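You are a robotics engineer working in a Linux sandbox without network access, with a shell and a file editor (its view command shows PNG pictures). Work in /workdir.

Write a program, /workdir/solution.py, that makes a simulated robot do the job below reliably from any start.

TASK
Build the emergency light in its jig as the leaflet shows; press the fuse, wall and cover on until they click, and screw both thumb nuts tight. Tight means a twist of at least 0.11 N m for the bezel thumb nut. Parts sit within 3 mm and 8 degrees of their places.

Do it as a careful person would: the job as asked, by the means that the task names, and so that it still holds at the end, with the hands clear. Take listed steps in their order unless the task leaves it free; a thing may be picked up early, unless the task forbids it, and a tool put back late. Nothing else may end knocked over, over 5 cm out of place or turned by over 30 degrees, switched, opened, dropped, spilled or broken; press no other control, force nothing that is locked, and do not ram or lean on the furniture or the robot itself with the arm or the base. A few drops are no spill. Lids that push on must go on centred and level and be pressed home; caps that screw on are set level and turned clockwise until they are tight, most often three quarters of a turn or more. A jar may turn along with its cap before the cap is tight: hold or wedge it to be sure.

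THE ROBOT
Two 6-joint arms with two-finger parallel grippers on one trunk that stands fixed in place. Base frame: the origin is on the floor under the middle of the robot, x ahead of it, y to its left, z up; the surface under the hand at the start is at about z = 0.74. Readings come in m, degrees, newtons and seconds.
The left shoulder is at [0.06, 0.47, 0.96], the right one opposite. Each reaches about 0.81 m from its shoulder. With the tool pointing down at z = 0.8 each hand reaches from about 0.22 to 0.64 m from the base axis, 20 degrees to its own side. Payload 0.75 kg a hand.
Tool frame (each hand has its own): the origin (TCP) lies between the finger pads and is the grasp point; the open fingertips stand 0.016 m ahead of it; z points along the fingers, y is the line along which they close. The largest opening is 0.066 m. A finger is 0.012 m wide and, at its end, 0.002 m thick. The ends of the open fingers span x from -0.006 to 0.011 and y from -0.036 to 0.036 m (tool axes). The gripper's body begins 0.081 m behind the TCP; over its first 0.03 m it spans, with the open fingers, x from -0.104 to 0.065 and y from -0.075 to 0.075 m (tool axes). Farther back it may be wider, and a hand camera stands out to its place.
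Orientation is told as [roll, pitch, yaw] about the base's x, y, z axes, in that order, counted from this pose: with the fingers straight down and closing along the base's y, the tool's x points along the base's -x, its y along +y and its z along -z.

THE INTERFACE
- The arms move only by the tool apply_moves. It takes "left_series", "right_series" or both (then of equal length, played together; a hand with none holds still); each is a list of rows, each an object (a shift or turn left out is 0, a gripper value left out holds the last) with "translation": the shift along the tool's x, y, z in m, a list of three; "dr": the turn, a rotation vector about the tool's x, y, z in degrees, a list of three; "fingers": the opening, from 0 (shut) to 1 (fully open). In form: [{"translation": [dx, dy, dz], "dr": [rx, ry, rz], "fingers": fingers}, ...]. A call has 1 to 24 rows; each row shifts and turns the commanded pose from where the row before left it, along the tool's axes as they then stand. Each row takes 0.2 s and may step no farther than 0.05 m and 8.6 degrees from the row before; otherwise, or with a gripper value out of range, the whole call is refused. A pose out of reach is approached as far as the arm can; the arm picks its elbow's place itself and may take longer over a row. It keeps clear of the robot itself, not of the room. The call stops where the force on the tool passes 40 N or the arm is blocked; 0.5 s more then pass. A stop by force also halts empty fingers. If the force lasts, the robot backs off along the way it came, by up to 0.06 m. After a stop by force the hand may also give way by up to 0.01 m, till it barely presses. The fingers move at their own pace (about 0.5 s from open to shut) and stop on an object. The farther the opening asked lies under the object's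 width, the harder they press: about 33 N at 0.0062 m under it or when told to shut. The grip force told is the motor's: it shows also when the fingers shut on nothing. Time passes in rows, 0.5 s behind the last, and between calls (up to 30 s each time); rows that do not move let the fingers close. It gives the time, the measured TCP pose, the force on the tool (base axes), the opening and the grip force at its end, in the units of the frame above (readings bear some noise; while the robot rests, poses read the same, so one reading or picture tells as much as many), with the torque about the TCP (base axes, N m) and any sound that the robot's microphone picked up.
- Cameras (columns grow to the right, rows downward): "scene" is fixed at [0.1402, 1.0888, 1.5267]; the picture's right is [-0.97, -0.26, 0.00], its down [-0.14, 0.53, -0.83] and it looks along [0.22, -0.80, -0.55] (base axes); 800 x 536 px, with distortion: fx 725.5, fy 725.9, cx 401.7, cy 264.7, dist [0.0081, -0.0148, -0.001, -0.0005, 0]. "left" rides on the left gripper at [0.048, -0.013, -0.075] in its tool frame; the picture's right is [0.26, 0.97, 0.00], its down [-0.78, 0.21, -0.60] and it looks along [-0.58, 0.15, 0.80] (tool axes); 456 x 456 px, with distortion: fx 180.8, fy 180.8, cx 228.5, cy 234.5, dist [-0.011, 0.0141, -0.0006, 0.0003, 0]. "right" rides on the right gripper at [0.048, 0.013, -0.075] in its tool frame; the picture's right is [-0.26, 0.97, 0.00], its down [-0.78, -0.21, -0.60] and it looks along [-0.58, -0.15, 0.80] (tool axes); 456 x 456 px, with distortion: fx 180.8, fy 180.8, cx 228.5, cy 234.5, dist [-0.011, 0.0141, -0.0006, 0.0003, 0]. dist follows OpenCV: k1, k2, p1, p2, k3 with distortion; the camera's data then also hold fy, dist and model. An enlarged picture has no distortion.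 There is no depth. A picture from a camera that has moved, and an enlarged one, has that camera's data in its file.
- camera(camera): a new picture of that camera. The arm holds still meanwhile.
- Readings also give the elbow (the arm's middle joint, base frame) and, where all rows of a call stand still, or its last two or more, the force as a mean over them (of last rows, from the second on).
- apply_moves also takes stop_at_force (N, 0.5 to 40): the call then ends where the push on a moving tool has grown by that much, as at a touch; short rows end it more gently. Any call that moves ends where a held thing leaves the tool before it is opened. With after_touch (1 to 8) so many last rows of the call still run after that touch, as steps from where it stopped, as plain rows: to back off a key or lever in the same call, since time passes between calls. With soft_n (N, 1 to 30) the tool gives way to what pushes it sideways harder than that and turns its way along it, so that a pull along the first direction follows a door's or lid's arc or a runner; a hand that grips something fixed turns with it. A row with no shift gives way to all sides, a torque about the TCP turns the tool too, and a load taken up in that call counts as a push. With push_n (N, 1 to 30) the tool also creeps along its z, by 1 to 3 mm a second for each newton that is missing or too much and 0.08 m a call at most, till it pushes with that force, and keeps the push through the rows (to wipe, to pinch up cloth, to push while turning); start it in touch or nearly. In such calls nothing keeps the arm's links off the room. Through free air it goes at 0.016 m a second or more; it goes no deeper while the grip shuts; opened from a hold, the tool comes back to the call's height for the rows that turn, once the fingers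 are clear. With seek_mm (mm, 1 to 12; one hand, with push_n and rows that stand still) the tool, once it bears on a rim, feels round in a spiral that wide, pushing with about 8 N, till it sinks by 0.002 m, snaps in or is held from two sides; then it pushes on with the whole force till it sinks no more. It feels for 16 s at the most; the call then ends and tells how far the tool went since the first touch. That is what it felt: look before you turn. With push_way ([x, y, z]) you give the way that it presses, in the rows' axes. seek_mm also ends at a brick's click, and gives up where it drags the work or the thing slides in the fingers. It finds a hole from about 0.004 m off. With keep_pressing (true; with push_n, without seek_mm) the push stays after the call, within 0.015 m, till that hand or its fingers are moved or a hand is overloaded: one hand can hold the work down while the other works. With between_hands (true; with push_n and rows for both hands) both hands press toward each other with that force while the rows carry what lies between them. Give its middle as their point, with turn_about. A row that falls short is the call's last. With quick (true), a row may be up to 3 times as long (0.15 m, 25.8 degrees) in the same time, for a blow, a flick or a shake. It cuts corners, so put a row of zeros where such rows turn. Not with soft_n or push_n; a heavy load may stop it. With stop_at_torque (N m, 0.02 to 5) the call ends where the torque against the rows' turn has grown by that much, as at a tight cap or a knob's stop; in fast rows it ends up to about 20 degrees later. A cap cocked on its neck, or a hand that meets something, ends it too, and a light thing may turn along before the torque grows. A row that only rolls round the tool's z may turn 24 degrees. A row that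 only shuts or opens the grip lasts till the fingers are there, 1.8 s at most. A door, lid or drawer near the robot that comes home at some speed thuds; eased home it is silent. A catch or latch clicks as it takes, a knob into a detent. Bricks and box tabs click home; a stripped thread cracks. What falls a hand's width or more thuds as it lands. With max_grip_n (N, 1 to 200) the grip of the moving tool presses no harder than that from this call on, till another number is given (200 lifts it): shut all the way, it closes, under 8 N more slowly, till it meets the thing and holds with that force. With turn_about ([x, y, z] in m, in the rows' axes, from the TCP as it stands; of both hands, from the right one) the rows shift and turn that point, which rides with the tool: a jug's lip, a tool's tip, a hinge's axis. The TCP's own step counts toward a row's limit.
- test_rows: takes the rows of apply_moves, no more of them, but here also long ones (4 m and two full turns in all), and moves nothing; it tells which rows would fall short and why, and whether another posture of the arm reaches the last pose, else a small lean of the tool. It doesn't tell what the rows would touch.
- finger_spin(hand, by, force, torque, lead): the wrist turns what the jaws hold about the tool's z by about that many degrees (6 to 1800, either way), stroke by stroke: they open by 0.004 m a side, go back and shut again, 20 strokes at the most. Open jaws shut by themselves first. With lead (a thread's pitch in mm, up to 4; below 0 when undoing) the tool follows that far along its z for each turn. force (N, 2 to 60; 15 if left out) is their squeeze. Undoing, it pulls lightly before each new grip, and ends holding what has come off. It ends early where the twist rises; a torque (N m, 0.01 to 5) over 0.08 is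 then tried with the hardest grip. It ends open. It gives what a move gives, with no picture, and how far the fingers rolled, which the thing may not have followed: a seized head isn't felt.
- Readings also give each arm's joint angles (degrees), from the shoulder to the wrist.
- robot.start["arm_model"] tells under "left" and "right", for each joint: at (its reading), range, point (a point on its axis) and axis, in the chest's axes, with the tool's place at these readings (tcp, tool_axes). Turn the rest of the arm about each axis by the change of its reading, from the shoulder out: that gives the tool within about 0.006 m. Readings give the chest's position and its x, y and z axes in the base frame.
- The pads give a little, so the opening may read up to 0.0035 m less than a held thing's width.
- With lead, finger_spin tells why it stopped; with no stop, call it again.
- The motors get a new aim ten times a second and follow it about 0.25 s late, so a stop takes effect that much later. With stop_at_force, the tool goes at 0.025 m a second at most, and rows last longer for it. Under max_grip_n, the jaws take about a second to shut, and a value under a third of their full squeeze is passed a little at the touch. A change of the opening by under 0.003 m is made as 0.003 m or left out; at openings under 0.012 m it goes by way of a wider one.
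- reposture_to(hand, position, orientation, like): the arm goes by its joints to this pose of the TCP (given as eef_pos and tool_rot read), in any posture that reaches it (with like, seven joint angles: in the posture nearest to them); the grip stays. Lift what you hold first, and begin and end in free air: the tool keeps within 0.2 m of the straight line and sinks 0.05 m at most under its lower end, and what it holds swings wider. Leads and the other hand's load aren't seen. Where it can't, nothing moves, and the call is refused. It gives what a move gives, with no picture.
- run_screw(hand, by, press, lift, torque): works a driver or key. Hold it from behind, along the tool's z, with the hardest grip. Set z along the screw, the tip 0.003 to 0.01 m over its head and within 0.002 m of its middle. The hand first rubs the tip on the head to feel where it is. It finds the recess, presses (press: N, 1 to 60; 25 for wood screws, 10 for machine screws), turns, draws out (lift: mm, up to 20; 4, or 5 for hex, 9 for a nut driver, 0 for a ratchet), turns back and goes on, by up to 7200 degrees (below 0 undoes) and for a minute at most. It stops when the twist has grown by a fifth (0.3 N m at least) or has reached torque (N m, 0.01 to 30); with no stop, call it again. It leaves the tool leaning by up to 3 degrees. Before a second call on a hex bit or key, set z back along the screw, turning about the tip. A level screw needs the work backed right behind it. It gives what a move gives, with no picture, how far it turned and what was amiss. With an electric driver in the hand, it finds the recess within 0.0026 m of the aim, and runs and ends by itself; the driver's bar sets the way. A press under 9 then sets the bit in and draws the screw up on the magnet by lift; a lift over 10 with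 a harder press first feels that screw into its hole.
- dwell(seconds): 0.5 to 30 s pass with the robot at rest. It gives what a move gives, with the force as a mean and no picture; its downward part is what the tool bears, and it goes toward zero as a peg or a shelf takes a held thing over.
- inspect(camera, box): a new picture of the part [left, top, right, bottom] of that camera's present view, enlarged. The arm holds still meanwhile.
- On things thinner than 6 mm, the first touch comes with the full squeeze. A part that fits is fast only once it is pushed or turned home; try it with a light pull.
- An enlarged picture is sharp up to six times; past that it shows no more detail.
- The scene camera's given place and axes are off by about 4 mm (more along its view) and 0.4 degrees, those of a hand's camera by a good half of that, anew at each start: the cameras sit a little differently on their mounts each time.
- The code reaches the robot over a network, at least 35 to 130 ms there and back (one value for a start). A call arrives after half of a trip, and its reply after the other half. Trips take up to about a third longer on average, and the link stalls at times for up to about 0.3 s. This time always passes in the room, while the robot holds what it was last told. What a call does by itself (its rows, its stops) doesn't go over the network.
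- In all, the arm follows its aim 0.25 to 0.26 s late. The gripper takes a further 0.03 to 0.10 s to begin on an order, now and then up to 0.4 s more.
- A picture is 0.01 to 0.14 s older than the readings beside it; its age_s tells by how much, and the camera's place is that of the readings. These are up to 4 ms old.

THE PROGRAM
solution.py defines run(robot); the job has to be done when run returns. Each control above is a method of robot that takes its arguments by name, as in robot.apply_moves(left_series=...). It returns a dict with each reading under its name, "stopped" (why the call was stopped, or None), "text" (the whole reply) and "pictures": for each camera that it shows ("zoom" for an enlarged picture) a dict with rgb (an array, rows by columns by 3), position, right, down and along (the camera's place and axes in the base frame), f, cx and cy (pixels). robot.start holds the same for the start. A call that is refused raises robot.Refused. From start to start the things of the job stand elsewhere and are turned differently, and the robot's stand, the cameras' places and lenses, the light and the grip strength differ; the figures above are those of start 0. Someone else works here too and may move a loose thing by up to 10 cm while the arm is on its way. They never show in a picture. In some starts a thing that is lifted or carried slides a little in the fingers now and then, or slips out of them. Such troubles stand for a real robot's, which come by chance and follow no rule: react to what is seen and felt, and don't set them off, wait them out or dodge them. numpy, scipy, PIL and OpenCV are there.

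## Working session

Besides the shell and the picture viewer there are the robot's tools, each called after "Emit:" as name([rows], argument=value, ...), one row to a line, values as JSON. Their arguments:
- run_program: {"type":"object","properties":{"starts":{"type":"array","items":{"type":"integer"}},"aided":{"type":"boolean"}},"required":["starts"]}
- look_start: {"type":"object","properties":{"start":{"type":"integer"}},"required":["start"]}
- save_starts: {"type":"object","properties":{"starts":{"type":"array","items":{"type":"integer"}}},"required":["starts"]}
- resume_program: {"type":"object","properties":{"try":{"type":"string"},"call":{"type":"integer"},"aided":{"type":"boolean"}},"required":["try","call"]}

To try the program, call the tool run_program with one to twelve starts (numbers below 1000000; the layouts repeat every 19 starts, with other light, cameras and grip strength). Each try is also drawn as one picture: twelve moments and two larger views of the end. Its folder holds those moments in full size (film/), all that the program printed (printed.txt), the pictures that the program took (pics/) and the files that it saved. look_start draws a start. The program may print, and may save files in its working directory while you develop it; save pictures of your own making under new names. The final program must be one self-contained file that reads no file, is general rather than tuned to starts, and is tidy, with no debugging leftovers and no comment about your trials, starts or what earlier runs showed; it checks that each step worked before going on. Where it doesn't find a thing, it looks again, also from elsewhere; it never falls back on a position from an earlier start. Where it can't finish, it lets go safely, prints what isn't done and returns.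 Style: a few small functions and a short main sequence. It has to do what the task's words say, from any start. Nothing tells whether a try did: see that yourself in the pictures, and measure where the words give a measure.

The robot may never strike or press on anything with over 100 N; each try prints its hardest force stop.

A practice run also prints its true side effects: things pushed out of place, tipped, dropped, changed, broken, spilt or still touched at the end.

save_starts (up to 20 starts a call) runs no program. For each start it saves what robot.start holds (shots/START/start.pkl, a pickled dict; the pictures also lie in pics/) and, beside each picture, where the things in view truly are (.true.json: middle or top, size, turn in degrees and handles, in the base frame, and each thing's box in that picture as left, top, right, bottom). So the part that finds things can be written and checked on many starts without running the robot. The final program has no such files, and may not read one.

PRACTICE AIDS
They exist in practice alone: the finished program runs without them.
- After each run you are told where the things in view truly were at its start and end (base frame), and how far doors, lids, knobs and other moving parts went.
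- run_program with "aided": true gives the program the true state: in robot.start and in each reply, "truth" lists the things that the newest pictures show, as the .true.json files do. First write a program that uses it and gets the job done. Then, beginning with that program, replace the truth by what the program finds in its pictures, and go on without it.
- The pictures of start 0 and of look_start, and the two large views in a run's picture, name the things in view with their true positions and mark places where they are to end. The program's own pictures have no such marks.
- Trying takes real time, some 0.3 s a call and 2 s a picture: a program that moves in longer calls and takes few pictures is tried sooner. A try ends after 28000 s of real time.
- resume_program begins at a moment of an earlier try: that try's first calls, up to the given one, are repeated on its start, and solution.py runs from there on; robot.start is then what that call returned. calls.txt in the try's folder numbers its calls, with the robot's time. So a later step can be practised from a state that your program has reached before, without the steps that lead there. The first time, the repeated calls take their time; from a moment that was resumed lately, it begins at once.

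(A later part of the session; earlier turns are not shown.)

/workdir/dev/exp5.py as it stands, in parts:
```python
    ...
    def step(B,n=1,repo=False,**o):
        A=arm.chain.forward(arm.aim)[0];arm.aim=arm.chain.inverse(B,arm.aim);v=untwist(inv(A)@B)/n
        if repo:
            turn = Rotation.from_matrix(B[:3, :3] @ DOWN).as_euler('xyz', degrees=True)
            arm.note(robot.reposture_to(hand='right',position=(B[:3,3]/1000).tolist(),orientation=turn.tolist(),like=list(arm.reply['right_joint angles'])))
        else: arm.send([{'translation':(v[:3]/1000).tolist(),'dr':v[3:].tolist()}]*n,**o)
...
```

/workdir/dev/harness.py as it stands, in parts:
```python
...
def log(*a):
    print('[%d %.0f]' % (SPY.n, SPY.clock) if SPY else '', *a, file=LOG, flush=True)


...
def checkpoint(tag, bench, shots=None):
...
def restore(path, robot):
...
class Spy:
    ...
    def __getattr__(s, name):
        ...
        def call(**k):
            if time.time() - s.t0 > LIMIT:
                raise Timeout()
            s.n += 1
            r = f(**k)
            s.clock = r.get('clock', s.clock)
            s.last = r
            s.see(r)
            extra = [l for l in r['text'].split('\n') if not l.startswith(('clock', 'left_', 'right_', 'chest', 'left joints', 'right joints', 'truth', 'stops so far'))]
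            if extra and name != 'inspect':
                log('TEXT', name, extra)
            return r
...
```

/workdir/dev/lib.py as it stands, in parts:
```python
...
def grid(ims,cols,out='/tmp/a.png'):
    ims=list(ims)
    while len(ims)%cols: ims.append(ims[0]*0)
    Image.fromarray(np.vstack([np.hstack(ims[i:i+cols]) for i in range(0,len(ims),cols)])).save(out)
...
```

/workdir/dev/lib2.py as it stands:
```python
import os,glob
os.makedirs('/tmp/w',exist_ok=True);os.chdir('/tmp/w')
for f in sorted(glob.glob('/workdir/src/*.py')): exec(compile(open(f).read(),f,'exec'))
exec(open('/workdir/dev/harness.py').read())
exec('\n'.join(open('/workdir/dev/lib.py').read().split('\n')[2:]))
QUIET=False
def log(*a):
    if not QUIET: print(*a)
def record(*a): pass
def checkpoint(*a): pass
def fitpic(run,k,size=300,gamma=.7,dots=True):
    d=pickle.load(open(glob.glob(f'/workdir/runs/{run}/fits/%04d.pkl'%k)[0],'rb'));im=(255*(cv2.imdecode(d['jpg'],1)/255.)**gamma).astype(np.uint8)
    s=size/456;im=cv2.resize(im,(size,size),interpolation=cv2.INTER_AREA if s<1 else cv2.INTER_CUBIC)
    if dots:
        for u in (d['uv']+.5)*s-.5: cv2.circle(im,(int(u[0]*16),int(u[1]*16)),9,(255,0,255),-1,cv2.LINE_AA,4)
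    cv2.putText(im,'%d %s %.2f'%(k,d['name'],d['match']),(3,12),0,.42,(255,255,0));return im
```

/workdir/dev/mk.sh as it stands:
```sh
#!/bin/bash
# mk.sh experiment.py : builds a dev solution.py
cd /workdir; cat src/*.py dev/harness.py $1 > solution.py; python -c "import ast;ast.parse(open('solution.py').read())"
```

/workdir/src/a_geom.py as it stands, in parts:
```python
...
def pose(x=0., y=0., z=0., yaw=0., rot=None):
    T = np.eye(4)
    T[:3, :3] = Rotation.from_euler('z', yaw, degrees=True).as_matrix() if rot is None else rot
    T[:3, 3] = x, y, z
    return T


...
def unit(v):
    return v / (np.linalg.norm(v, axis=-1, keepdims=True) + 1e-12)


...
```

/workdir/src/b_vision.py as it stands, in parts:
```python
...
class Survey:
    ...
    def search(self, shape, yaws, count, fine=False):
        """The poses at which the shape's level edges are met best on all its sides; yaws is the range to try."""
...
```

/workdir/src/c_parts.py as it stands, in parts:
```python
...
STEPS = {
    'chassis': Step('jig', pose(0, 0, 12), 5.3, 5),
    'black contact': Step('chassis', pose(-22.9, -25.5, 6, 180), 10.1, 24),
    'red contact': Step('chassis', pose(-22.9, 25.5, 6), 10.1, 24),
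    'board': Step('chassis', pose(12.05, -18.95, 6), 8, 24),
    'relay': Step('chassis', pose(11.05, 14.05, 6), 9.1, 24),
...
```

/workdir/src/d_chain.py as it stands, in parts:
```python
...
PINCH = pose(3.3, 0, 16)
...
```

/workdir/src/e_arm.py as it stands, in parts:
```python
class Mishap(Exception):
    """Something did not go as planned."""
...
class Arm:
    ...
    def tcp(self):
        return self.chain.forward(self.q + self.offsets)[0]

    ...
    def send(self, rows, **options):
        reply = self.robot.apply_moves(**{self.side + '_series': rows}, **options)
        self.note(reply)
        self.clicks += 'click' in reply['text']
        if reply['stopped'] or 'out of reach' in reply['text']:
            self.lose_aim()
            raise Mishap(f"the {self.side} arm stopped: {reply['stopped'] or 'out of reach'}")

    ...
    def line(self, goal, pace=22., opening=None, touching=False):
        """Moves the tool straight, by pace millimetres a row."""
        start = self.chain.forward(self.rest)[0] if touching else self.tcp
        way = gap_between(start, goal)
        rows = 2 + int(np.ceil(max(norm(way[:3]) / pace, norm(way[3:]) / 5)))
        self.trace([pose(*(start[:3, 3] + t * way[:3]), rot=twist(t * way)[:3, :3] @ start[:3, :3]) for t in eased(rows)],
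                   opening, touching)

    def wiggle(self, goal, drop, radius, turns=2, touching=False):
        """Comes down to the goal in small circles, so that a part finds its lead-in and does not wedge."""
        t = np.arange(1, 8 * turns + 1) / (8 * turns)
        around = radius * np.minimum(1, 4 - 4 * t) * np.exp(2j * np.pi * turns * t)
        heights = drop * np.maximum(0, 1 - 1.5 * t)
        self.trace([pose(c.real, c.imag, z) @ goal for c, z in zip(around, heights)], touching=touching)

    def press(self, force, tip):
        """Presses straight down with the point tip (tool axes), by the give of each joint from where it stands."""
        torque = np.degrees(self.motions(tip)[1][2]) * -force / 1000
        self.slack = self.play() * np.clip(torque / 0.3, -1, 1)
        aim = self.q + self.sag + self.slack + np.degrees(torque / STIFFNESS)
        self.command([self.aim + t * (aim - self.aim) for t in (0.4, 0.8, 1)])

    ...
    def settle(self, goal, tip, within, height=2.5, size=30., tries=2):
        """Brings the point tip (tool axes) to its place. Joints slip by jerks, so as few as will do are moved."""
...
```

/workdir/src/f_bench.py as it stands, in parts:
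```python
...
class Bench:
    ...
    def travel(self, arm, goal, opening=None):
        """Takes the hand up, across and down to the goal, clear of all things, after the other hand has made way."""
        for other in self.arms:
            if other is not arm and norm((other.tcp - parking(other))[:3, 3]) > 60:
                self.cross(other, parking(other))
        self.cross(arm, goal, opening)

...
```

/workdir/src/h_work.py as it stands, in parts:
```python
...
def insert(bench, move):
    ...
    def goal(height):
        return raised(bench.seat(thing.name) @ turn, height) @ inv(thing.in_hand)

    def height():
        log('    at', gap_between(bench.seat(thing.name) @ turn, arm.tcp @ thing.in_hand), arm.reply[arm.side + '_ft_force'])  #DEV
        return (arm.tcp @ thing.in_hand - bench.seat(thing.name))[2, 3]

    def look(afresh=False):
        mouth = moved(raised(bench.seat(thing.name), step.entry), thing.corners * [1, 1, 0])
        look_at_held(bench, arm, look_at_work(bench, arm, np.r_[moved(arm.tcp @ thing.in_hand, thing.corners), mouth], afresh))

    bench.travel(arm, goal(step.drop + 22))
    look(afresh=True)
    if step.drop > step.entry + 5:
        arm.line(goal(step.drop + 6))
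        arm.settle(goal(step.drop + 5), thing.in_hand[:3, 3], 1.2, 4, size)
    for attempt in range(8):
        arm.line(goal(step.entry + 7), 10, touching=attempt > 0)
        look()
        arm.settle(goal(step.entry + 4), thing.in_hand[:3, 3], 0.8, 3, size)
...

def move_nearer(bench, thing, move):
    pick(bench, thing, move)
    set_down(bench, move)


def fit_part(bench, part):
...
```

Emit:
resume_program(try="014_start0", call=92, aided=true)

```text
start 0: the program ran to its end; ended at 399 s after 201 calls; force stops 0; side effects: el fuse is still touched; picture: runs/021_start0/film.png
truly, at the start (base frame, m): light chassis middle [0.346, 0.35, 0.759], turned -90.0 degrees; heat sink middle [0.335, 0.009, 0.75], turned -120.0 degrees; lamp lens middle [0.412, 0.204, 0.75], turned -90.0 degrees; reflector cup middle [0.49, 0.236, 0.756], turned -90.0 degrees; led module middle [0.639, 0.294, 0.748], turned 173.0 degrees; reflector cup middle [0.575, -0.04, 0.752], turned 43.0 degrees; led module middle [0.549, 0.195, 0.752], turned 0.0 degrees; lens bezel middle [0.538, -0.22, 0.75], turned -84.0 degrees; red battery contact middle [0.376, -0.154, 0.763], turned -84.0 degrees; black battery contact middle [0.308, -0.161, 0.763], turned -84.0 degrees; changeover relay middle [0.321, -0.217, 0.762], turned -84.0 degrees; charger board middle [0.384, -0.21, 0.757], turned -84.0 degrees; capacitor middle [0.327, -0.274, 0.757], turned -84.0 degrees; switch panel middle [0.46, -0.165, 0.761], turned -84.0 degrees; housing wall middle [0.454, 0.35, 0.772], turned -90.0 degrees; lamp cover middle [0.562, 0.35, 0.785], turned -90.0 degrees
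truly, at the end (base frame, m): light chassis middle [0.474, 0.02, 0.767], turned -90.0 degrees; heat sink middle [0.335, 0.009, 0.75], turned -120.0 degrees; lamp lens middle [0.412, 0.204, 0.75], turned -90.0 degrees; reflector cup middle [0.49, 0.236, 0.756], turned -90.0 degrees; led module middle [0.639, 0.294, 0.748], turned 173.0 degrees; reflector cup middle [0.575, -0.04, 0.752], turned 43.0 degrees; led module middle [0.549, 0.195, 0.752], turned 0.0 degrees; red battery contact middle [0.494, 0.043, 0.777], turned -90.0 degrees; black battery contact middle [0.454, 0.043, 0.777], turned 91.0 degrees; changeover relay middle [0.488, 0.009, 0.776], turned -90.0 degrees; charger board middle [0.453, 0.008, 0.771], turned -90.0 degrees; capacitor middle [0.325, -0.274, 0.757], turned -84.0 degrees; housing wall middle [0.454, 0.35, 0.772], turned -90.0 degrees; lamp cover middle [0.562, 0.35, 0.785], turned -90.0 degrees; cartridge fuse middle [0.459, -0.03, 0.777], turned -90.0 degrees; bezel thumb nut middle [0.391, -0.271, 0.754], turned -84.0 degrees
/workdir/runs/021_start0
  File "solution.py", line 1504, in run
    dev_run(spy)
    ~~~~~~~^^^^^
  File "solution.py", line 1523, in dev_run
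    fit_part(bench,part)
    ~~~~~~~~^^^^^^^^^^^^
  File "solution.py", line 1377, in fit_part
    insert(bench, move)
    ~~~~~~^^^^^^^^^^^^^
  File "solution.py", line 1349, in insert
    raise Mishap(f'the {thing.name} does not go in')
<run_path>.Mishap: the fuse does not go in

END calls 293 clock 398.6 real 262 cpu 38
```

```bash
cd /workdir; grep -v "settle\|CHECKPOINT" runs/021_start0/log.txt | sed 's/array(//g' | cut -c1-330 | head -150
```

```text
[92 0] PLAN chassis left cost 1.6 direct 1.6 lean 10 grasp [-28.15   0.    18.37] 90 to [479.09  16.43 752.  ] -90 stretch [277, 574] room [[8, 8], [8, 8]]
[92 0] PLAN chassis left cost 1.6 direct 1.6 lean 10 grasp [-28.15   0.    18.37] 90 to [479.09  16.43 752.  ] -90 stretch [277, 574] room [[8, 8], [8, 8]]
[94 110]   fit#0 chassis m=0.63 n=1340 d=[-0.3   0.04 -0.26 -0.15 -0.04  0.08]
[96 111]   fit#1 chassis m=0.61 n=1226 d=[ 0.33  0.36 -0.14 -0.08  0.01  0.01]
[99 114]   fit#2 chassis m=0.66 n=1186 d=[-0.32  0.24 -0.18 -0.03  0.03  0.02]
[100 116]   gripped chassis gap 39.5 width 40.4 slip [-0.06 -0.19  0.26  0.05 -0.11  0.18] 33.3
[104 122]   fit#3 work m=0.77 n=800 d=[ 0.26 -0.3   0.48 -0.15  0.07 -0.03]
[104 122]   fit#4 held chassis m=0.68 n=1136 d=[-0.11 -0.05  0.13 -0.21  0.07 -0.12]
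[104 122]    held [0.68, 0.68] [-0.15 -0.08  0.19 -0.25  0.09 -0.11]
[106 124]   fit#5 work m=0.81 n=887 d=[ 0.05  0.1  -0.09 -0.04  0.04 -0.02]
[106 124]   fit#6 held chassis m=0.67 n=1152 d=[-0.03 -0.02  0.02 -0.06  0.01 -0.  ]
[106 124]    held [0.67, 0.67] [-0.04 -0.03  0.03 -0.07  0.01  0.01]
[108 129]     at [ 0.32  0.03 -1.09 -0.05  0.05 -0.06] [15.0, -16.1, -4.8]
[108 129]   ENTERED chassis attempt 0
[109 131]     at [ 0.56 -0.16 -1.5  -0.05  0.15 -0.06] [12.2, -14.9, -0.8]
[109 131]     at [ 0.56 -0.16 -1.5  -0.05  0.15 -0.06] [12.2, -14.9, -0.8]
[109 131]   INSERT chassis -1.4963366441799053 clicks 0
[110 131]   fit#7 work m=0.72 n=1062 d=[-0.04  0.12 -0.47 -0.09 -0.01  0.06]
[110 131]   fit#8 held chassis m=0.68 n=1100 d=[ 0.04 -0.11  0.1  -0.05 -0.11 -0.03]
[110 131]    held [0.68, 0.67] [ 0.05 -0.11  0.09 -0.08 -0.12 -0.03]
[114 136]   fit#9 work m=0.67 n=1504 d=[ 0.3  -0.04 -0.02 -0.01  0.   -0.02]
[114 136]   fit#10 seated chassis m=0.62 n=1189 d=[ 0.03  0.23 -0.73 -0.2  -0.1  -0.1 ]
[114 136]    seated [(0.62, [ 0.03,  0.23, -0.73, -0.2 , -0.1 , -0.1 ])), (0.62, [ 0.06,  0.3 , -0.91, -0.2 , -0.22, -0.14])), (0.62, [ 0.07,  0.34, -0.96, -0.15, -0.24, -0.15]))] ([474.,  20., 767.]), 'yaw', -90.0, 'tilt', 0, [0.752, 0.782]) ([474.,  20., 767.]), 'yaw', -90.0, 'tilt', 0, [0.752, 0.782])
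[114 136] RESULT chassis off 1.0
[114 136] PLAN black contact right cost 3.9 direct 3.9 lean 30 grasp [ 0.  0. 31.] 0 to [454.01  38.95 757.39] 89 stretch [481, 565] room [[8, 8], [4, 8]]
[114 136] PLAN black contact right cost 3.9 direct 3.9 lean 30 grasp [ 0.  0. 31.] 0 to [454.01  38.95 757.39] 89 stretch [481, 565] room [[8, 8], [4, 8]]
[118 148]   fit#11 black contact m=0.78 n=259 d=[ 0.51  0.   -0.07  0.06 -0.   -0.46]
[120 150]   fit#12 black contact m=0.86 n=303 d=[-0.06  0.02 -0.11  0.07 -0.02  0.25]
[125 154]   fit#13 black contact m=0.88 n=288 d=[-0.17  0.51 -0.23 -0.02  0.    0.1 ]
[126 155]   gripped black contact gap 6.8 width 7.8 slip [-0.67 -0.19  0.94  0.32 -0.64 -0.07] 33.1
[130 164]   fit#14 work m=0.65 n=1492 d=[-0.94  0.01  0.14  0.22 -0.13 -0.1 ]
[130 164]   fit#15 held black contact m=0.79 n=146 d=[ 0.46 -0.57 -0.16 -0.77 -0.65 -0.08]
[130 164]    held [0.79, 0.82] [ 1.01 -0.74 -0.65 -0.98 -0.63 -0.1 ]
[133 167]   fit#16 work m=0.76 n=773 d=[ 0.13 -0.01  0.15  0.   -0.04  0.01]
[133 167]   fit#17 held black contact m=0.86 n=213 d=[ 0.02 -0.01 -0.05 -0.04  0.1  -0.16]
[133 167]    held [0.86, 0.87] [ 0.26 -0.05 -0.36  0.04  0.44 -0.36]
[136 173]     at [ 0.79  2.04  8.65  0.18 -0.23 -0.29] [3.5, 1.6, 6.6]
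[138 174]   fit#18 work m=0.76 n=755 d=[-0.21 -0.16  0.11  0.02 -0.03 -0.04]
[138 174]   fit#19 held black contact m=0.86 n=217 d=[-0.01  0.15 -0.01  0.23  0.1  -0.08]
[138 174]    held [0.86, 0.87] [ 0.19  0.14 -0.28  0.39  0.4  -0.21]
[141 181]     at [ 0.29  1.52  8.4   0.51 -0.08 -0.47] [-13.1, -15.0, 4.2]
[143 182]   fit#20 work m=0.76 n=730 d=[ 0.36  0.15 -0.23  0.01 -0.04 -0.04]
[143 182]   fit#21 held black contact m=0.86 n=215 d=[ 0.01  0.1  -0.05  0.15  0.07 -0.05]
[143 182]    held [0.86, 0.87] [ 0.16  0.11 -0.25  0.29  0.27 -0.08]
[146 188]     at [-0.93  0.34  5.27  0.17  0.09 -0.09] [-9.4, -10.9, 1.5]
[146 188]   ENTERED black contact attempt 2
[147 190]     at [-0.38  1.33  0.16  0.16 -0.09  0.02] [-13.2, -12.5, 4.7]
[147 190]     at [-0.38  1.33  0.16  0.16 -0.09  0.02] [-13.2, -12.5, 4.7]
[147 190]   INSERT black contact 0.16421993074152397 clicks 0
[148 190]   fit#22 work m=0.78 n=688 d=[-0.28 -0.01  0.11  0.01  0.    0.04]
[148 190]   fit#23 held black contact m=0.87 n=180 d=[-0.42 -0.05  0.06 -0.09  0.52 -0.08]
[148 190]    held [0.87, 0.85] [-1.64  0.05  0.62 -0.23  1.37 -0.08]
[152 195]   fit#24 work m=0.71 n=918 d=[ 0.14  0.05  0.02  0.02 -0.02  0.01]
[152 195]   fit#25 seated black contact m=0.90 n=245 d=[ 0.08 -0.09  0.13  0.24  0.18 -0.09]
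[152 195]    seated [(0.9, [ 0.08, -0.09,  0.13,  0.24,  0.18, -0.09])), (0.9, [-0.03, -0.06,  0.3 ,  0.26,  0.15, -0.14])), (0.9, [ 0.19, -0.08,  0.05,  0.32,  0.17, -0.22]))] ([454.,  43., 777.]), 'yaw', 90.0, 'tilt', 0, [0.758, 0.796]) ([474.,  20., 767.]), 'yaw', -90.0, 'tilt', 0, [0.752, 0.782])
[152 195] RESULT black contact off 0.2
[152 195] PLAN red contact left cost 5.5 direct 5.5 lean 40 grasp [ 0.    0.   31.71] 0 to [504.93  39.32 757.46] -91 stretch [582, 534] room [[8, 8], [4, 8]]
[152 195] PLAN red contact left cost 5.5 direct 5.5 lean 40 grasp [ 0.    0.   31.71] 0 to [504.93  39.32 757.46] -91 stretch [582, 534] room [[8, 8], [4, 8]]
[155 205]   fit#26 red contact m=0.89 n=255 d=[0.37 0.06 0.07 0.04 0.01 0.65]
[157 207]   fit#27 red contact m=0.91 n=304 d=[ 0.14 -0.28  0.27  0.03  0.04 -0.15]
[164 213]   fit#28 red contact m=0.91 n=294 d=[-0.24 -0.1  -0.41  0.01 -0.01 -0.09]
[165 214]   gripped red contact gap 6.8 width 7.8 slip [ 0.68  0.45  1.58 -0.05  0.01  0.11] 33.2
[169 219]   fit#29 work m=0.70 n=1019 d=[-0.09  0.24  0.21  0.34 -0.    0.2 ]
[169 219]   fit#30 held red contact m=0.76 n=152 d=[ 0.38  0.55  0.05  0.55 -0.28 -0.09]
[169 219]    held [0.76, 0.79] [ 1.22  0.67 -0.15  0.77 -2.94  0.1 ]
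[172 222]   fit#31 work m=0.76 n=585 d=[ 0.06  0.11  0.62  0.   -0.05 -0.03]
[172 222]   fit#32 held red contact m=0.86 n=250 d=[ 0.21  0.11 -0.14  0.07 -0.33 -0.12]
[172 222]    held [0.86, 0.89] [ 0.52  0.12 -0.15  0.07 -1.45  0.02]
[174 227]     at [ 3.13 -2.47  8.63 -0.43 -0.73  0.03] [3.5, -2.4, -2.9]
[176 228]   fit#33 work m=0.79 n=575 d=[-0.11 -0.17 -0.12 -0.02  0.02 -0.02]
[176 228]   fit#34 held red contact m=0.87 n=239 d=[ 0.12 -0.08 -0.   -0.14  0.02  0.09]
[176 228]    held [0.87, 0.89] [ 0.4  -0.07 -0.02 -0.15 -1.21  0.35]
[179 235]     at [ 0.9  -0.85  3.93 -0.2  -0.54 -0.22] [14.2, -9.6, -5.3]
[179 235]   ENTERED red contact attempt 1
[180 237]     at [ 1.57 -1.35 -0.7  -0.47 -0.77 -0.32] [8.3, -5.2, -3.4]
[180 237]     at [ 1.57 -1.35 -0.7  -0.47 -0.77 -0.32] [8.3, -5.2, -3.4]
[180 237]   INSERT red contact -0.6991758303091729 clicks 0
[181 237]   fit#35 work m=0.83 n=376 d=[-0.04 -0.05 -0.11 -0.02 -0.    0.  ]
[181 237]   fit#36 held red contact m=0.87 n=204 d=[-0.39 -0.02  0.07 -0.03  0.57 -0.09]
[181 237]    held [0.87, 0.87] [ 0.3  -0.03  0.03 -0.08 -1.34  0.17]
[185 241]   fit#37 work m=0.67 n=1465 d=[ 0.01  0.26 -0.05 -0.01  0.03  0.01]
[185 241]   fit#38 seated red contact m=0.90 n=254 d=[-0.    0.05 -0.13 -0.16  0.28  0.19]
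[185 241]    seated [(0.9, [-0.  ,  0.05, -0.13, -0.16,  0.28,  0.19])), (0.91, [-0.02,  0.06, -0.36, -0.24,  0.95,  0.19])), (0.91, [ 1.1 ,  0.25, -0.6 ,  0.07, -1.02,  0.44]))] ([494.,  42., 777.]), 'yaw', -90.0, 'tilt', 0, [0.758, 0.796]) ([474.,  20., 767.]), 'yaw', -90.0, 'tilt', 0, [0.752, 0.782])
[185 241] RESULT red contact off 0.2
[185 241] PLAN board right cost 2.5 direct 2.5 lean 25 grasp [-7.   -2.2  16.11] 180 to [460.52   4.93 757.82] -90 stretch [378, 560] room [[8, 8], [4, 8]]
[185 241] PLAN board right cost 2.5 direct 2.5 lean 25 grasp [-7.   -2.2  16.11] 180 to [460.52   4.93 757.82] -90 stretch [378, 560] room [[8, 8], [4, 8]]
[189 254]   fit#39 board m=0.72 n=386 d=[-0.29 -0.22  0.07  0.02  0.02  0.41]
[191 256]   fit#40 board m=0.80 n=480 d=[0.16 0.39 0.07 0.01 0.   0.02]
[196 260]   fit#41 board m=0.82 n=444 d=[ 0.1  -0.13  0.3   0.06  0.06 -0.01]
[197 261]   gripped board gap 6.7 width 7.1 slip [-1.32  1.09 -1.48 -0.01  0.21 -0.35] 33.2
[200 265]   fit#42 work m=0.58 n=1285 d=[-0.01 -0.31  0.16  0.23  0.02 -0.09]
[200 265]   fit#43 held board m=0.65 n=257 d=[-0.15  0.31  0.09 -0.13  0.39  1.37]
[200 265]    held [0.65, 0.67] [-0.35  0.28  0.3   0.01  1.21  1.86]
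[203 268]   fit#44 work m=0.72 n=722 d=[ 0.06  0.18 -0.18 -0.   -0.02  0.02]
[203 268]   fit#45 held board m=0.78 n=386 d=[-0.07  0.03  0.05  0.06 -0.02  0.29]
[203 268]    held [0.78, 0.78] [-0.11  0.04  0.    0.07 -0.05  0.37]
[205 273]     at [-1.22  0.12  1.77 -0.42  0.21 -0.09] [-6.8, -7.4, 2.8]
[205 273]   ENTERED board attempt 0
[206 275]     at [-0.5   0.73  1.26 -0.21  0.38 -0.01] [-15.0, -15.6, 11.5]
[207 276]     at [-0.76  0.43  1.36 -0.4   0.49 -0.07] [-4.7, -5.3, 10.1]
[208 278]     at [-1.23  0.14  1.06 -0.58  0.78 -0.34] [-5.6, -6.5, 10.9]
[208 278]   INSERT board 1.0554512934360218 clicks 0
[209 278]   fit#46 work m=0.78 n=477 d=[-0.1  -0.04  0.15 -0.   -0.01  0.03]
[209 278]   fit#47 held board m=0.77 n=349 d=[ 0.15 -0.08  0.07  0.02  0.12 -0.22]
[209 278]    held [0.77, 0.78] [ 0.68 -0.19  0.65  0.19  0.17 -0.28]
[213 282]   fit#48 work m=0.71 n=863 d=[ 0.11 -0.08  0.14  0.02  0.01 -0.01]
[213 282]   fit#49 seated board m=0.67 n=397 d=[ 0.06 -0.5   0.17  0.06  0.18 -0.27]
[213 282]    seated [(0.67, [ 0.06, -0.5 ,  0.17,  0.06,  0.18, -0.27])), (0.68, [ 0.26, -0.58,  0.64,  0.12,  0.44, -0.3 ])), (0.69, [ 1.82, -1.45,  1.97, -1.24, -0.86, -0.53]))] ([453.,   8., 771.]), 'yaw', -91.0, 'tilt', 0, [0.758, 0.784]) ([474.,  20., 767.]), 'yaw', -90.0, 'tilt', 0, [0.752, 0.782])
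[213 282] RESULT board off 0.2
[213 282] PLAN relay right cost 4.8 direct 4.8 lean 30 grasp [ 0.   0.  14.5] 180 to [493.28   5.58 757.56] -91 stretch [311, 569] room [[8, 8], [2, 8]]
[213 282] PLAN relay right cost 4.8 direct 4.8 lean 30 grasp [ 0.   0.  14.5] 180 to [493.28   5.58 757.56] -91 stretch [311, 569] room [[8, 8], [2, 8]]
[215 287]   fit#50 relay m=0.92 n=232 d=[-0.95 -1.26 -0.87 -0.03  0.14  0.24]
[217 289]   fit#51 relay m=0.90 n=264 d=[-0.14  0.17  0.14 -0.03  0.06 -0.  ]
[220 292]   fit#52 relay m=0.88 n=259 d=[-0.    0.16  0.44 -0.06  0.15 -0.02]
[221 293]   gripped relay gap 26.2 width 27.2 slip [-1.39 -0.3  -0.57  0.2   0.02  0.16] 33.2
[224 297]   fit#53 work m=0.56 n=930 d=[-0.32  0.05 -0.06  0.26 -0.01  0.03]
[224 297]   fit#54 held relay m=0.84 n=165 d=[ 0.41  0.06  0.53 -0.09 -1.87  0.01]
[224 297]    held [0.84, 0.85] [ 0.63  0.05  0.6  -0.14 -2.21 -0.  ]
[229 302]   fit#55 work m=0.73 n=355 d=[ 0.23 -0.22  0.47 -0.02  0.02 -0.05]
[229 302]   fit#56 held relay m=0.87 n=204 d=[ 0.25 -0.04  0.25 -0.09 -0.1  -0.01]
[229 302]    held [0.87, 0.88] [ 0.41 -0.05  0.4   0.04 -0.03 -0.05]
[231 307]     at [-0.3   0.78  1.59 -0.1   0.19 -0.08] [-11.5, -9.3, 2.6]
[231 307]   ENTERED relay attempt 0
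[232 309]     at [0.25 1.16 0.64 0.29 0.09 0.07] [-11.9, -12.1, 10.2]
[232 309]     at [0.25 1.16 0.64 0.29 0.09 0.07] [-11.9, -12.1, 10.2]
[232 309]   INSERT relay 0.6405980895900711 clicks 0
[233 309]   fit#57 work m=0.82 n=618 d=[-0.12  0.34 -0.01 -0.06  0.    0.18]
[233 309]   fit#58 held relay m=0.84 n=193 d=[-0.2  -0.08  0.23 -0.06  0.42  0.13]
[233 309]    held [0.84, 0.84] [-0.27 -0.1   0.27 -0.08  0.61  0.3 ]
[237 314]   fit#59 work m=0.66 n=1189 d=[ 0.05 -0.35  0.08 -0.02  0.   -0.1 ]
[237 314]   fit#60 seated relay m=0.84 n=229 d=[-0.02  0.18  0.2   0.47 -1.66  0.17]
[237 314]    seated [(0.7, [-0.14,  0.13,  0.1 ,  0.35,  0.07,  0.15])), (0.83, [-0.01,  0.16,  0.22,  0.44, -1.62,  0.16])), (0.84, [-0.02,  0.18,  0.2 ,  0.47, -1.66,  0.17]))] ([488.,   9., 776.]), 'yaw', -90.0, 'tilt', 0, [0.758, 0.795]) ([474.,  20., 767.]), 'yaw', -90.0, 'tilt', 0, [0.752, 0.782])
[237 314] RESULT relay off 0.7
[237 314] PLAN fuse right cost 2.0 direct 2.0 lean 15 grasp [ 0.    0.   14.29] 0 to [463.8  -33.06 757.83] 90 stretch [294, 558] room [[8, 8], [4, 8]]
[237 314] PLAN fuse right cost 2.0 direct 2.0 lean 15 grasp [ 0.    0.   14.29] 0 to [463.8  -33.06 757.83] 90 stretch [294, 558] room [[8, 8], [4, 8]]
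[241 324]   fit#61 fuse m=0.92 n=285 d=[ 0.83  0.51 -0.01  0.09  0.01 -0.09]
[243 326]   fit#62 fuse m=0.92 n=328 d=[ 0.04  0.11 -0.01  0.09  0.04 -0.03]
[248 331]   fit#63 fuse m=0.84 n=357 d=[ 0.06 -0.06 -0.33  0.05  0.03 -0.  ]
[249 332]   gripped fuse gap 10.1 width 10.7 slip [-0.4   0.99 -0.37 -0.45  0.08  0.  ] 33.2
[253 337]   fit#64 work m=0.67 n=734 d=[ 0.51  0.2   0.83  0.17  0.01 -0.04]
[253 337]   fit#65 held fuse m=0.81 n=190 d=[ 0.04  0.28  0.3   1.13 -0.42 -0.05]
[253 337]    held [0.81, 0.86] [-0.39  0.58  1.02  1.72 -0.85  0.22]
[255 339]   fit#66 work m=0.78 n=612 d=[-0.23 -0.01  0.08  0.02  0.    0.04]
[255 339]   fit#67 held fuse m=0.88 n=280 d=[-0.02  0.2   0.16  0.4  -0.37 -0.02]
[255 339]    held [0.88, 0.88] [-0.35  0.32  0.67  0.45 -0.61  0.03]
[258 345]     at [ 1.97  1.29  8.26  0.46 -0.2  -0.29] [-9.9, -8.3, 3.8]
[260 347]   fit#68 work m=0.77 n=512 d=[ 0.31  0.07 -0.11  0.03 -0.   -0.02]
[260 347]   fit#69 held fuse m=0.89 n=300 d=[-0.13 -0.07  0.15 -0.24  0.13 -0.01]
[260 347]    held [0.89, 0.88] [-0.41 -0.05  0.53 -0.42  0.06 -0.16]
[263 353]     at [-0.34  1.48  7.52  0.54 -0.13 -0.2 ] [3.6, 1.5, 7.4]
```

```bash
cd /workdir; grep -v "CHECKPOINT\|fit#" runs/021_start0/log.txt | sed 's/array(//g' | cut -c1-230 | awk -F'[][ ]' '$2>=255' | head -70; grep CHECKPOINT runs/021_start0/log.txt | tail -2; cat > /tmp/v.py <<'E'
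import sys
exec(open('/workdir/dev/lib2.py').read())
run=sys.argv[1];ks=[int(k) for k in sys.argv[2].split(',')];size=int(sys.argv[3]) if len(sys.argv)>3 else 380
grid([fitpic(run,abs(k),size,dots=k>0) for k in ks],int(sys.argv[4]) if len(sys.argv)>4 else 3)
E
cp /tmp/v.py dev/v.py; python dev/v.py 021_start0 -66,66,-80
```

```text
[255 339]    held [0.88, 0.88] [-0.35  0.32  0.67  0.45 -0.61  0.03]
[255 339]    settle [-1.06 -1.6  -1.16 -0.26 -0.1  -0.06] [-4.34 -0.73 -0.28 -0.18]
[256 340]    settle [ 1.05  0.08  0.6  -0.17 -0.13  0.01] [ 2.25 -0.48 -0.38  0.04]
[257 342]    settle [ 0.77  1.63  0.49 -0.06 -0.2  -0.04] [ 1.86 -0.19 -0.58 -0.11]
[258 345]     at [ 1.97  1.29  8.26  0.46 -0.2  -0.29] [-9.9, -8.3, 3.8]
[260 347]    held [0.89, 0.88] [-0.41 -0.05  0.53 -0.42  0.06 -0.16]
[260 347]    settle [ 1.81 -0.95 -0.2   0.1  -0.06  0.01] [-0.76  0.28 -0.17  0.02]
[261 348]    settle [-1.84  1.34 -0.59  0.09  0.07 -0.13] [-2.2   0.26  0.2  -0.38]
[262 349]    settle [-0.8   0.03 -0.69  0.09  0.03 -0.  ] [-2.6   0.26  0.1  -0.  ]
[263 353]     at [-0.34  1.48  7.52  0.54 -0.13 -0.2 ] [3.6, 1.5, 7.4]
[265 354]    held [0.89, 0.89] [-0.11  0.07  0.33 -0.02 -0.35  0.16]
[265 354]    settle [ 0.68  0.43 -0.36 -0.1  -0.08  0.06] [-1.34 -0.3  -0.24  0.17]
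[266 356]    settle [-0.27 -1.43 -0.73 -0.18  0.1  -0.11] [-2.74 -0.5   0.28 -0.33]
[267 357]    settle [-1.44 -1.76 -0.33 -0.21  0.13  0.03] [-1.25 -0.6   0.38  0.1 ]
[268 360]     at [-0.82  0.54  6.52  0.11  0.12 -0.27] [-2.6, -3.6, 5.1]
[270 362]    held [0.89, 0.88] [-0.04 -0.02  0.18 -0.26 -0.25  0.09]
[270 362]    settle [ 0.77  0.8  -0.11  0.02 -0.09  0.01] [-0.4   0.05 -0.26  0.02]
[271 363]    settle [ 1.68  0.49 -0.29  0.08 -0.1   0.  ] [-1.09  0.22 -0.29  0.  ]
[272 364]    settle [-3.01 -0.01 -0.4  -0.16  0.15  0.17] [-1.52 -0.46  0.42  0.48]
[273 368]     at [-0.69  1.05  6.81  0.27 -0.03  0.12] [-2.9, -3.1, 5.2]
[275 370]    held [0.89, 0.89] [-0.09 -0.14  0.26 -0.48 -0.3   0.26]
[275 370]    settle [ 1.97  1.28  0.38  0.05 -0.05 -0.09] [ 1.43  0.13 -0.15 -0.24]
[276 371]    settle [ 1.6  -0.46  0.01 -0.04  0.04 -0.11] [ 0.02 -0.13  0.11 -0.33]
[277 372]    settle [-2.2   0.73 -0.53 -0.07  0.17 -0.05] [-1.99 -0.21  0.5  -0.13]
[278 376]     at [-0.42  1.    7.19  0.43 -0.02  0.15] [-11.7, -11.1, 5.1]
[280 377]    held [0.88, 0.87] [-0.32  0.06  0.29 -0.08  0.2  -0.1 ]
[280 377]    settle [ 0.96  0.2  -0.74  0.03 -0.12 -0.02] [-2.76  0.09 -0.34 -0.05]
[281 379]    settle [-0.98 -2.34 -0.46 -0.17  0.22 -0.14] [-1.74 -0.48  0.62 -0.4 ]
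[282 380]    settle [ 1.    0.58 -0.19  0.07 -0.03  0.01] [-0.72  0.2  -0.08  0.03]
[283 383]     at [-0.51  1.27  6.83  0.31  0.16 -0.01] [-11.3, -10.9, 5.5]
[285 385]    held [0.89, 0.9] [ 0.08 -0.15  0.13 -0.45 -0.41 -0.08]
[285 385]    settle [ 1.74  1.22  0.35 -0.04 -0.15 -0.04] [ 1.29 -0.11 -0.42 -0.11]
[286 386]    settle [-1.   -1.35 -0.47 -0.2   0.19  0.01] [-1.76 -0.57  0.55  0.02]
[287 387]    settle [-0.64 -0.75  0.31 -0.13  0.09  0.02] [ 1.15 -0.38  0.25  0.05]
[288 391]     at [-0.25  1.17  6.74  0.2   0.14  0.04] [-13.7, -12.0, 6.6]
[290 392]    held [0.89, 0.88] [-0.12  0.09  0.23  0.07 -0.15  0.12]
[290 392]    settle [ 1.33  1.39 -0.17  0.1  -0.21 -0.08] [-0.65  0.27 -0.6  -0.22]
[291 394]    settle [-2.48 -2.09 -1.31 -0.18  0.21  0.08] [-4.92 -0.53  0.59  0.23]
[292 395]    settle [ 1.71  0.96  0.05  0.08 -0.18 -0.01] [ 0.2   0.23 -0.51 -0.03]
[293 399]     at [-0.37  0.93  7.8   0.15  0.11 -0.17] [-10.2, -10.8, 7.4]
<run_path>.Mishap: the fuse does not go in
[237 314] CHECKPOINT fuse call 237
[249 332] CHECKPOINT held fuse call 249
```

View /tmp/a.png

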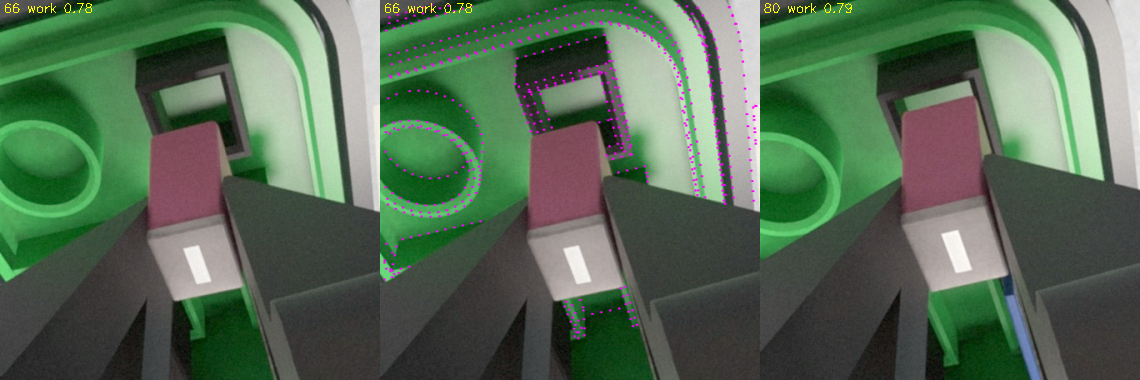

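```bash
cd /workdir; python - <<'E'
p='src/h_work.py';s=open(p).read()
a=s.index("    bench.travel(arm, goal(step.drop + 22))");b=s.index("def move_nearer")
s=s[:a]+'''    def slid_home():
        if height() > step.entry - 2.5:
            return False
        arm.wiggle(goal(-4), step.entry - 1, 0.5, 1 + (step.entry > 12), touching=True)
        for force in (5, 8):
            if height() > 1.5:
                arm.press(force, PINCH[:3, 3])
        return True

    def clicked_home():
        for force in (8, 13, 18, 22, 26, 29) * int(height() < step.entry - 1):
            if arm.clicks == clicks:
                arm.press(force, PINCH[:3, 3])
                height()  #DEV
        return arm.clicks > clicks

    bench.travel(arm, goal(step.drop + 22))
    look(afresh=True)
    if step.drop > step.entry + 5:
        arm.line(goal(step.drop + 6))
        arm.settle(goal(step.drop + 5), thing.in_hand[:3, 3], 1.2, 4, size)
    clicks, inward = arm.clicks, pose(*0.7 * unit((arm.chain.shoulder - arm.tcp[:3, 3])[:2]))
    for attempt in range(8):
        arm.line(goal(step.entry + 7), 10, touching=attempt > 0)
        look()
        arm.settle(goal(step.entry + 4), thing.in_hand[:3, 3], 1.1, 3, size, 1)
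        arm.wiggle(inward @ goal(step.entry - 6), 8, 1.3 + 0.15 * attempt)
        if clicked_home() if step.clicks else slid_home():
            log('  INSERT', thing.name, height(), 'attempt', attempt)  #DEV
            return look()
    raise Mishap(f'the {thing.name} does not go in')


'''+s[b:]
open(p,'w').write(s)
E
cat > dev/exp11.py <<'E'
LIMIT=2400
import re,glob
def rundir(s): return '/workdir/runs/%s_start%d'%('013' if 1<=s<=9 else '014',s)
def dev_run(robot):
    s=int(re.search(r'start(\d+)',os.getcwd()).group(1))
    run,first=FROM
    bench,_,_=restore(rundir(s)+'/ck_stock.pkl' if not run else '/workdir/runs/%s_start%d/ck_%s.pkl'%(run,s,first.replace(' ','_')),robot)
    for part in list(STEPS)[list(STEPS).index(first):18]:
        checkpoint(part,bench)
        fit_part(bench,part)
    checkpoint('nuts',bench)
FROM=('021','fuse')
E
dev/mk.sh dev/exp11.py; tail -3 runs/021_start0/calls.txt
```

```text
291 393.8 s apply_moves
292 394.8 s apply_moves
293 398.6 s apply_moves
```

Emit:
resume_program(try="021_start0", call=237, aided=true)

```text
start 0: the program ran to its end; ended at 445 s after 89 calls; force stops 0; side effects: el fuse is still touched; picture: runs/022_start0/film.png
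truly, at the start (base frame, m): light chassis middle [0.346, 0.35, 0.759], turned -90.0 degrees; heat sink middle [0.335, 0.009, 0.75], turned -120.0 degrees; lamp lens middle [0.412, 0.204, 0.75], turned -90.0 degrees; reflector cup middle [0.49, 0.236, 0.756], turned -90.0 degrees; led module middle [0.639, 0.294, 0.748], turned 173.0 degrees; reflector cup middle [0.575, -0.04, 0.752], turned 43.0 degrees; led module middle [0.549, 0.195, 0.752], turned 0.0 degrees; lens bezel middle [0.538, -0.22, 0.75], turned -84.0 degrees; red battery contact middle [0.376, -0.154, 0.763], turned -84.0 degrees; black battery contact middle [0.308, -0.161, 0.763], turned -84.0 degrees; changeover relay middle [0.321, -0.217, 0.762], turned -84.0 degrees; charger board middle [0.384, -0.21, 0.757], turned -84.0 degrees; capacitor middle [0.327, -0.274, 0.757], turned -84.0 degrees; switch panel middle [0.46, -0.165, 0.761], turned -84.0 degrees; housing wall middle [0.454, 0.35, 0.772], turned -90.0 degrees; lamp cover middle [0.562, 0.35, 0.785], turned -90.0 degrees
truly, at the end (base frame, m): light chassis middle [0.471, 0.017, 0.767], turned -92.0 degrees; heat sink middle [0.335, 0.009, 0.75], turned -120.0 degrees; lamp lens middle [0.412, 0.204, 0.75], turned -90.0 degrees; reflector cup middle [0.49, 0.236, 0.756], turned -90.0 degrees; led module middle [0.639, 0.294, 0.748], turned 173.0 degrees; reflector cup middle [0.575, -0.04, 0.752], turned 43.0 degrees; led module middle [0.549, 0.195, 0.752], turned 0.0 degrees; red battery contact middle [0.492, 0.039, 0.777], turned -92.0 degrees; black battery contact middle [0.451, 0.04, 0.777], turned 88.0 degrees; changeover relay middle [0.484, 0.005, 0.776], turned -92.0 degrees; charger board middle [0.45, 0.005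, 0.771], turned -92.0 degrees; capacitor middle [0.325, -0.274, 0.757], turned -84.0 degrees; housing wall middle [0.454, 0.35, 0.772], turned -90.0 degrees; lamp cover middle [0.562, 0.35, 0.785], turned -90.0 degrees; cartridge fuse middle [0.454, -0.033, 0.769], turned -91.0 degrees; bezel thumb nut middle [0.391, -0.271, 0.754], turned -84.0 degrees
  File "solution.py", line 1511, in run
    dev_run(spy)
    ~~~~~~~^^^^^
  File "solution.py", line 1530, in dev_run
    fit_part(bench,part)
    ~~~~~~~~^^^^^^^^^^^^
  File "solution.py", line 1384, in fit_part
    insert(bench, move)
    ~~~~~~^^^^^^^^^^^^^
  File "solution.py", line 1366, in insert
    raise Mishap(f'the {thing.name} does not go in')
<run_path>.Mishap: the fuse does not go in

END calls 326 clock 445.4 real 136 cpu 11
```

```bash
cd /workdir; grep -v "CHECKPOINT\|fit#\|settle" runs/022_start0/log.txt | sed 's/array(//g' | cut -c1-230 | head -60; ls runs/022_start0/fits | tail -1;  python dev/v.py 022_start0 -8,-10,-20
```

```text
[237 0] PLAN fuse right cost 2.0 direct 2.0 lean 15 grasp [ 0.    0.   14.29] 0 to [463.8  -33.06 757.83] 90 stretch [294, 558] room [[8, 8], [4, 8]]
[237 0] PLAN fuse right cost 2.0 direct 2.0 lean 15 grasp [ 0.    0.   14.29] 0 to [463.8  -33.06 757.83] 90 stretch [294, 558] room [[8, 8], [4, 8]]
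[249 332]   gripped fuse gap 9.9 width 10.7 slip [-0.36 -0.2  -0.46 -0.22  0.9   0.46] 33.0
[253 337]    held [0.84, 0.84] [-0.56  0.17  0.85  0.44 -0.77  0.32]
[255 339]    held [0.89, 0.88] [-0.26  0.12  0.41 -0.11 -0.18 -0.32]
[257 344]     at [-0.64  1.21  7.12  0.48 -0.08  0.15] [-6.3, -6.9, 4.5]
[258 345]     at [-0.89  1.26  6.01  0.39  0.02  0.28] [6.0, 5.7, 9.5]
[259 347]     at [-0.85  0.91  3.91  0.29  0.11  0.6 ] [-3.2, -3.1, 12.0]
[260 348] TEXT apply_moves ['heard: snap']
[260 348]     at [-1.06  0.76 -0.7  -0.    0.32  0.76] [-2.3, -1.3, 13.3]
[261 349]     at [-0.96  0.86 -0.8  -0.01  0.32  0.86] [-2.0, -0.8, 19.9]
[262 350]     at [-0.86  0.86 -1.   -0.01  0.32  0.96] [4.5, 4.6, 25.9]
[263 351]     at [-0.86  0.86 -1.   -0.01  0.32  0.96] [-3.1, -2.1, 28.3]
[265 354]    held [0.75, 0.76] [ 0.34 -0.32  0.22 -0.93 -1.15 -0.68]
[267 359]     at [-0.93 -0.07  4.86 -0.03 -0.14 -0.17] [-5.2, -5.4, 2.2]
[268 360]     at [-2.39 -0.26  2.25 -0.23 -0.23  0.1 ] [1.4, 3.2, 4.9]
[269 361]     at [-2.54 -0.21  0.95 -0.33 -0.32  0.07] [-3.4, -2.8, 9.9]
[270 362]     at [-2.13 -0.32 -0.85 -0.14 -0.52  0.02] [7.4, 7.4, 14.6]
[271 364]     at [-1.98 -0.32 -0.94 -0.15 -0.62 -0.  ] [3.4, 4.1, 21.1]
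[272 365]     at [-1.82 -0.27 -1.14 -0.05 -0.72 -0.03] [-3.1, -2.9, 25.6]
[273 366]     at [-1.72 -0.22 -1.24  0.05 -0.72  0.07] [12.1, 10.8, 29.1]
[275 368]    held [0.76, 0.79] [ 0.68 -0.48 -0.13 -1.08 -1.2  -0.39]
[277 374]     at [ 4.04 -2.86  6.15  0.04 -0.44 -0.11] [-11.8, -12.1, 2.8]
[278 375]     at [ 3.94 -2.96  5.15  0.03 -0.64  0.14] [-2.9, -2.8, 7.1]
[279 376]     at [ 4.24 -3.02  4.05  0.12 -0.84  0.09] [6.6, 6.1, 13.2]
[280 377]     at [ 4.09 -3.02  3.85  0.11 -1.13  0.31] [-3.4, -2.5, 16.3]
[281 378]     at [ 3.99 -3.02  3.65  0.11 -1.32  0.46] [8.2, 7.7, 19.8]
[282 380]     at [ 3.65 -2.81  3.36  0.3  -1.42  0.53] [8.4, 7.9, 26.1]
[283 381]     at [ 3.5  -2.61  3.06  0.3  -1.52  0.6 ] [10.0, 9.0, 27.9]
[285 383]    held [0.74, 0.76] [-5.83  0.08  3.87 -1.69  5.86 -1.82]
[287 388]     at [-0.73 -1.59  2.92 -0.1  -0.14  0.11] [-14.7, -15.6, 6.3]
[288 390]     at [-1.09 -1.84  0.42 -0.21 -0.24  0.29] [4.4, 2.6, 13.1]
[289 391]     at [-1.09 -1.84  0.22 -0.21 -0.24  0.39] [0.7, -0.8, 17.8]
[290 392]     at [-0.88 -1.84 -1.38 -0.21 -0.43  0.44] [-4.6, -4.3, 20.4]
[291 393]     at [-0.73 -1.89 -1.48 -0.12 -0.53  0.41] [-1.7, -3.9, 25.6]
[292 394]     at [-0.58 -1.85 -1.58 -0.02 -0.63  0.38] [4.8, 4.4, 29.9]
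[293 395]     at [-0.48 -1.75 -1.88 -0.02 -0.63  0.48] [-3.1, -5.4, 32.6]
[295 398]    held [0.78, 0.77] [ 0.17 -0.08  0.29 -0.1  -0.36 -0.15]
[297 403]     at [ 4.31 -3.37  6.65  0.26 -0.88  0.3 ] [-2.3, -4.7, 1.5]
[298 404]     at [ 3.85 -3.67  3.74  0.05 -1.16  0.52] [2.1, 2.0, 5.0]
[299 405]     at [ 3.81 -3.62  2.75  0.15 -1.46  0.64] [-1.6, -1.2, 11.2]
[300 407]     at [ 3.85 -3.52  2.65  0.15 -1.56  1.02] [4.1, 3.0, 17.4]
[301 408]     at [ 3.9  -3.57  2.46  0.24 -1.85  1.14] [6.9, 4.4, 22.4]
[302 409]     at [ 3.84 -3.46  2.26  0.24 -2.14  1.56] [1.5, 1.2, 24.6]
[303 410]     at [ 3.84 -3.31  1.77  0.34 -2.34  1.91] [1.5, 0.5, 27.4]
[305 412]    held [0.78, 0.77] [-0.12 -0.25  0.08 -0.66  0.4   0.13]
[306 417]     at [ 2.49 -1.91  9.45 -0.1  -0.16 -0.17] [-6.3, -7.3, 4.0]
[308 418]    held [0.76, 0.76] [-0.13  0.01  0.06 -0.02  0.2  -0.67]
[310 424]     at [-0.45 -1.73  4.    0.09  0.15 -0.28] [-12.6, -13.8, 0.6]
[311 425]     at [-0.96 -2.13 -0.21 -0.11  0.16 -0.18] [3.7, -0.3, 5.3]
[312 426]     at [-0.86 -2.33 -1.41 -0.11  0.16 -0.28] [-4.0, -4.7, 13.2]
[313 427]     at [-0.85 -2.28 -1.61 -0.01  0.15 -0.28] [-5.4, -6.6, 18.3]
[314 428]     at [-0.75 -2.28 -1.71 -0.01  0.15 -0.28] [1.0, -0.7, 22.6]
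[315 429]     at [-0.74 -2.33 -1.8   0.09  0.15 -0.28] [1.8, 0.6, 26.0]
[316 430]     at [-0.75 -2.33 -1.9   0.09  0.15 -0.18] [-3.1, -5.7, 29.0]
[318 433]    held [0.78, 0.78] [ 0.19 -0.06 -0.08 -0.13 -0.21  0.16]
[320 438]     at [ 0.5  -1.74  6.41  0.06 -0.53 -0.27] [-14.2, -16.0, 1.4]
[321 439]     at [-0.91 -2.14  3.4  -0.16 -0.71 -0.22] [6.4, 4.0, 5.0]
[322 441]     at [-0.36 -1.9   1.61 -0.07 -1.01 -0.3 ] [9.7, 7.6, 9.7]
[323 442]     at [-0.35 -2.31 -1.49 -0.08 -1.2  -0.25] [1.6, -0.3, 13.6]
0020.pkl
```

View /tmp/a.png

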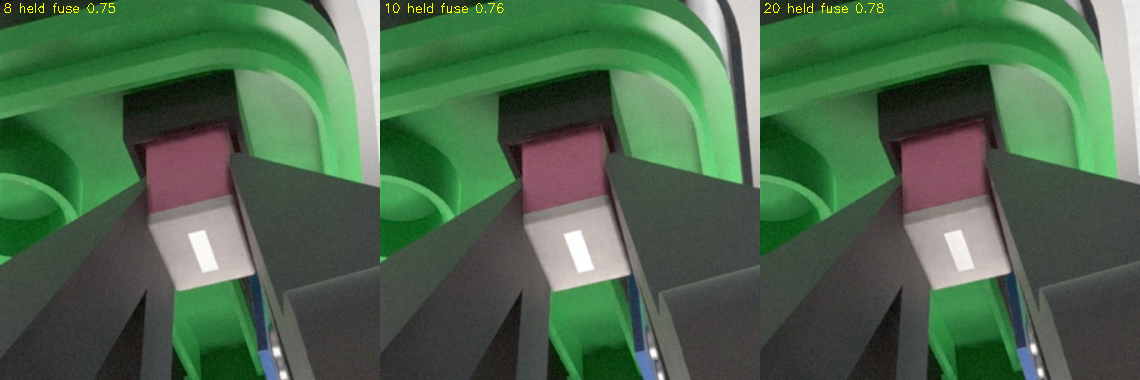

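```bash
cd /workdir; python - <<'E'
p='src/e_arm.py';s=open(p).read()
s=s.replace("self.clicks += 'click' in reply['text']","self.clicks += any(sound in str(reply.get('heard')) for sound in ('snap', 'click'))")
open(p,'w').write(s)
p='src/h_work.py';s=open(p).read()
s=s.replace("        return arm.clicks > clicks\n","        return arm.clicks > clicks or height() < 0.5\n")
open(p,'w').write(s)
p='dev/harness.py';s=open(p).read()
s=s.replace("log('TEXT', name, extra)","log('TEXT', name, extra, repr(r.get('heard')))")
open(p,'w').write(s)
E
dev/mk.sh dev/exp11.py
```

```text
(no output)
```

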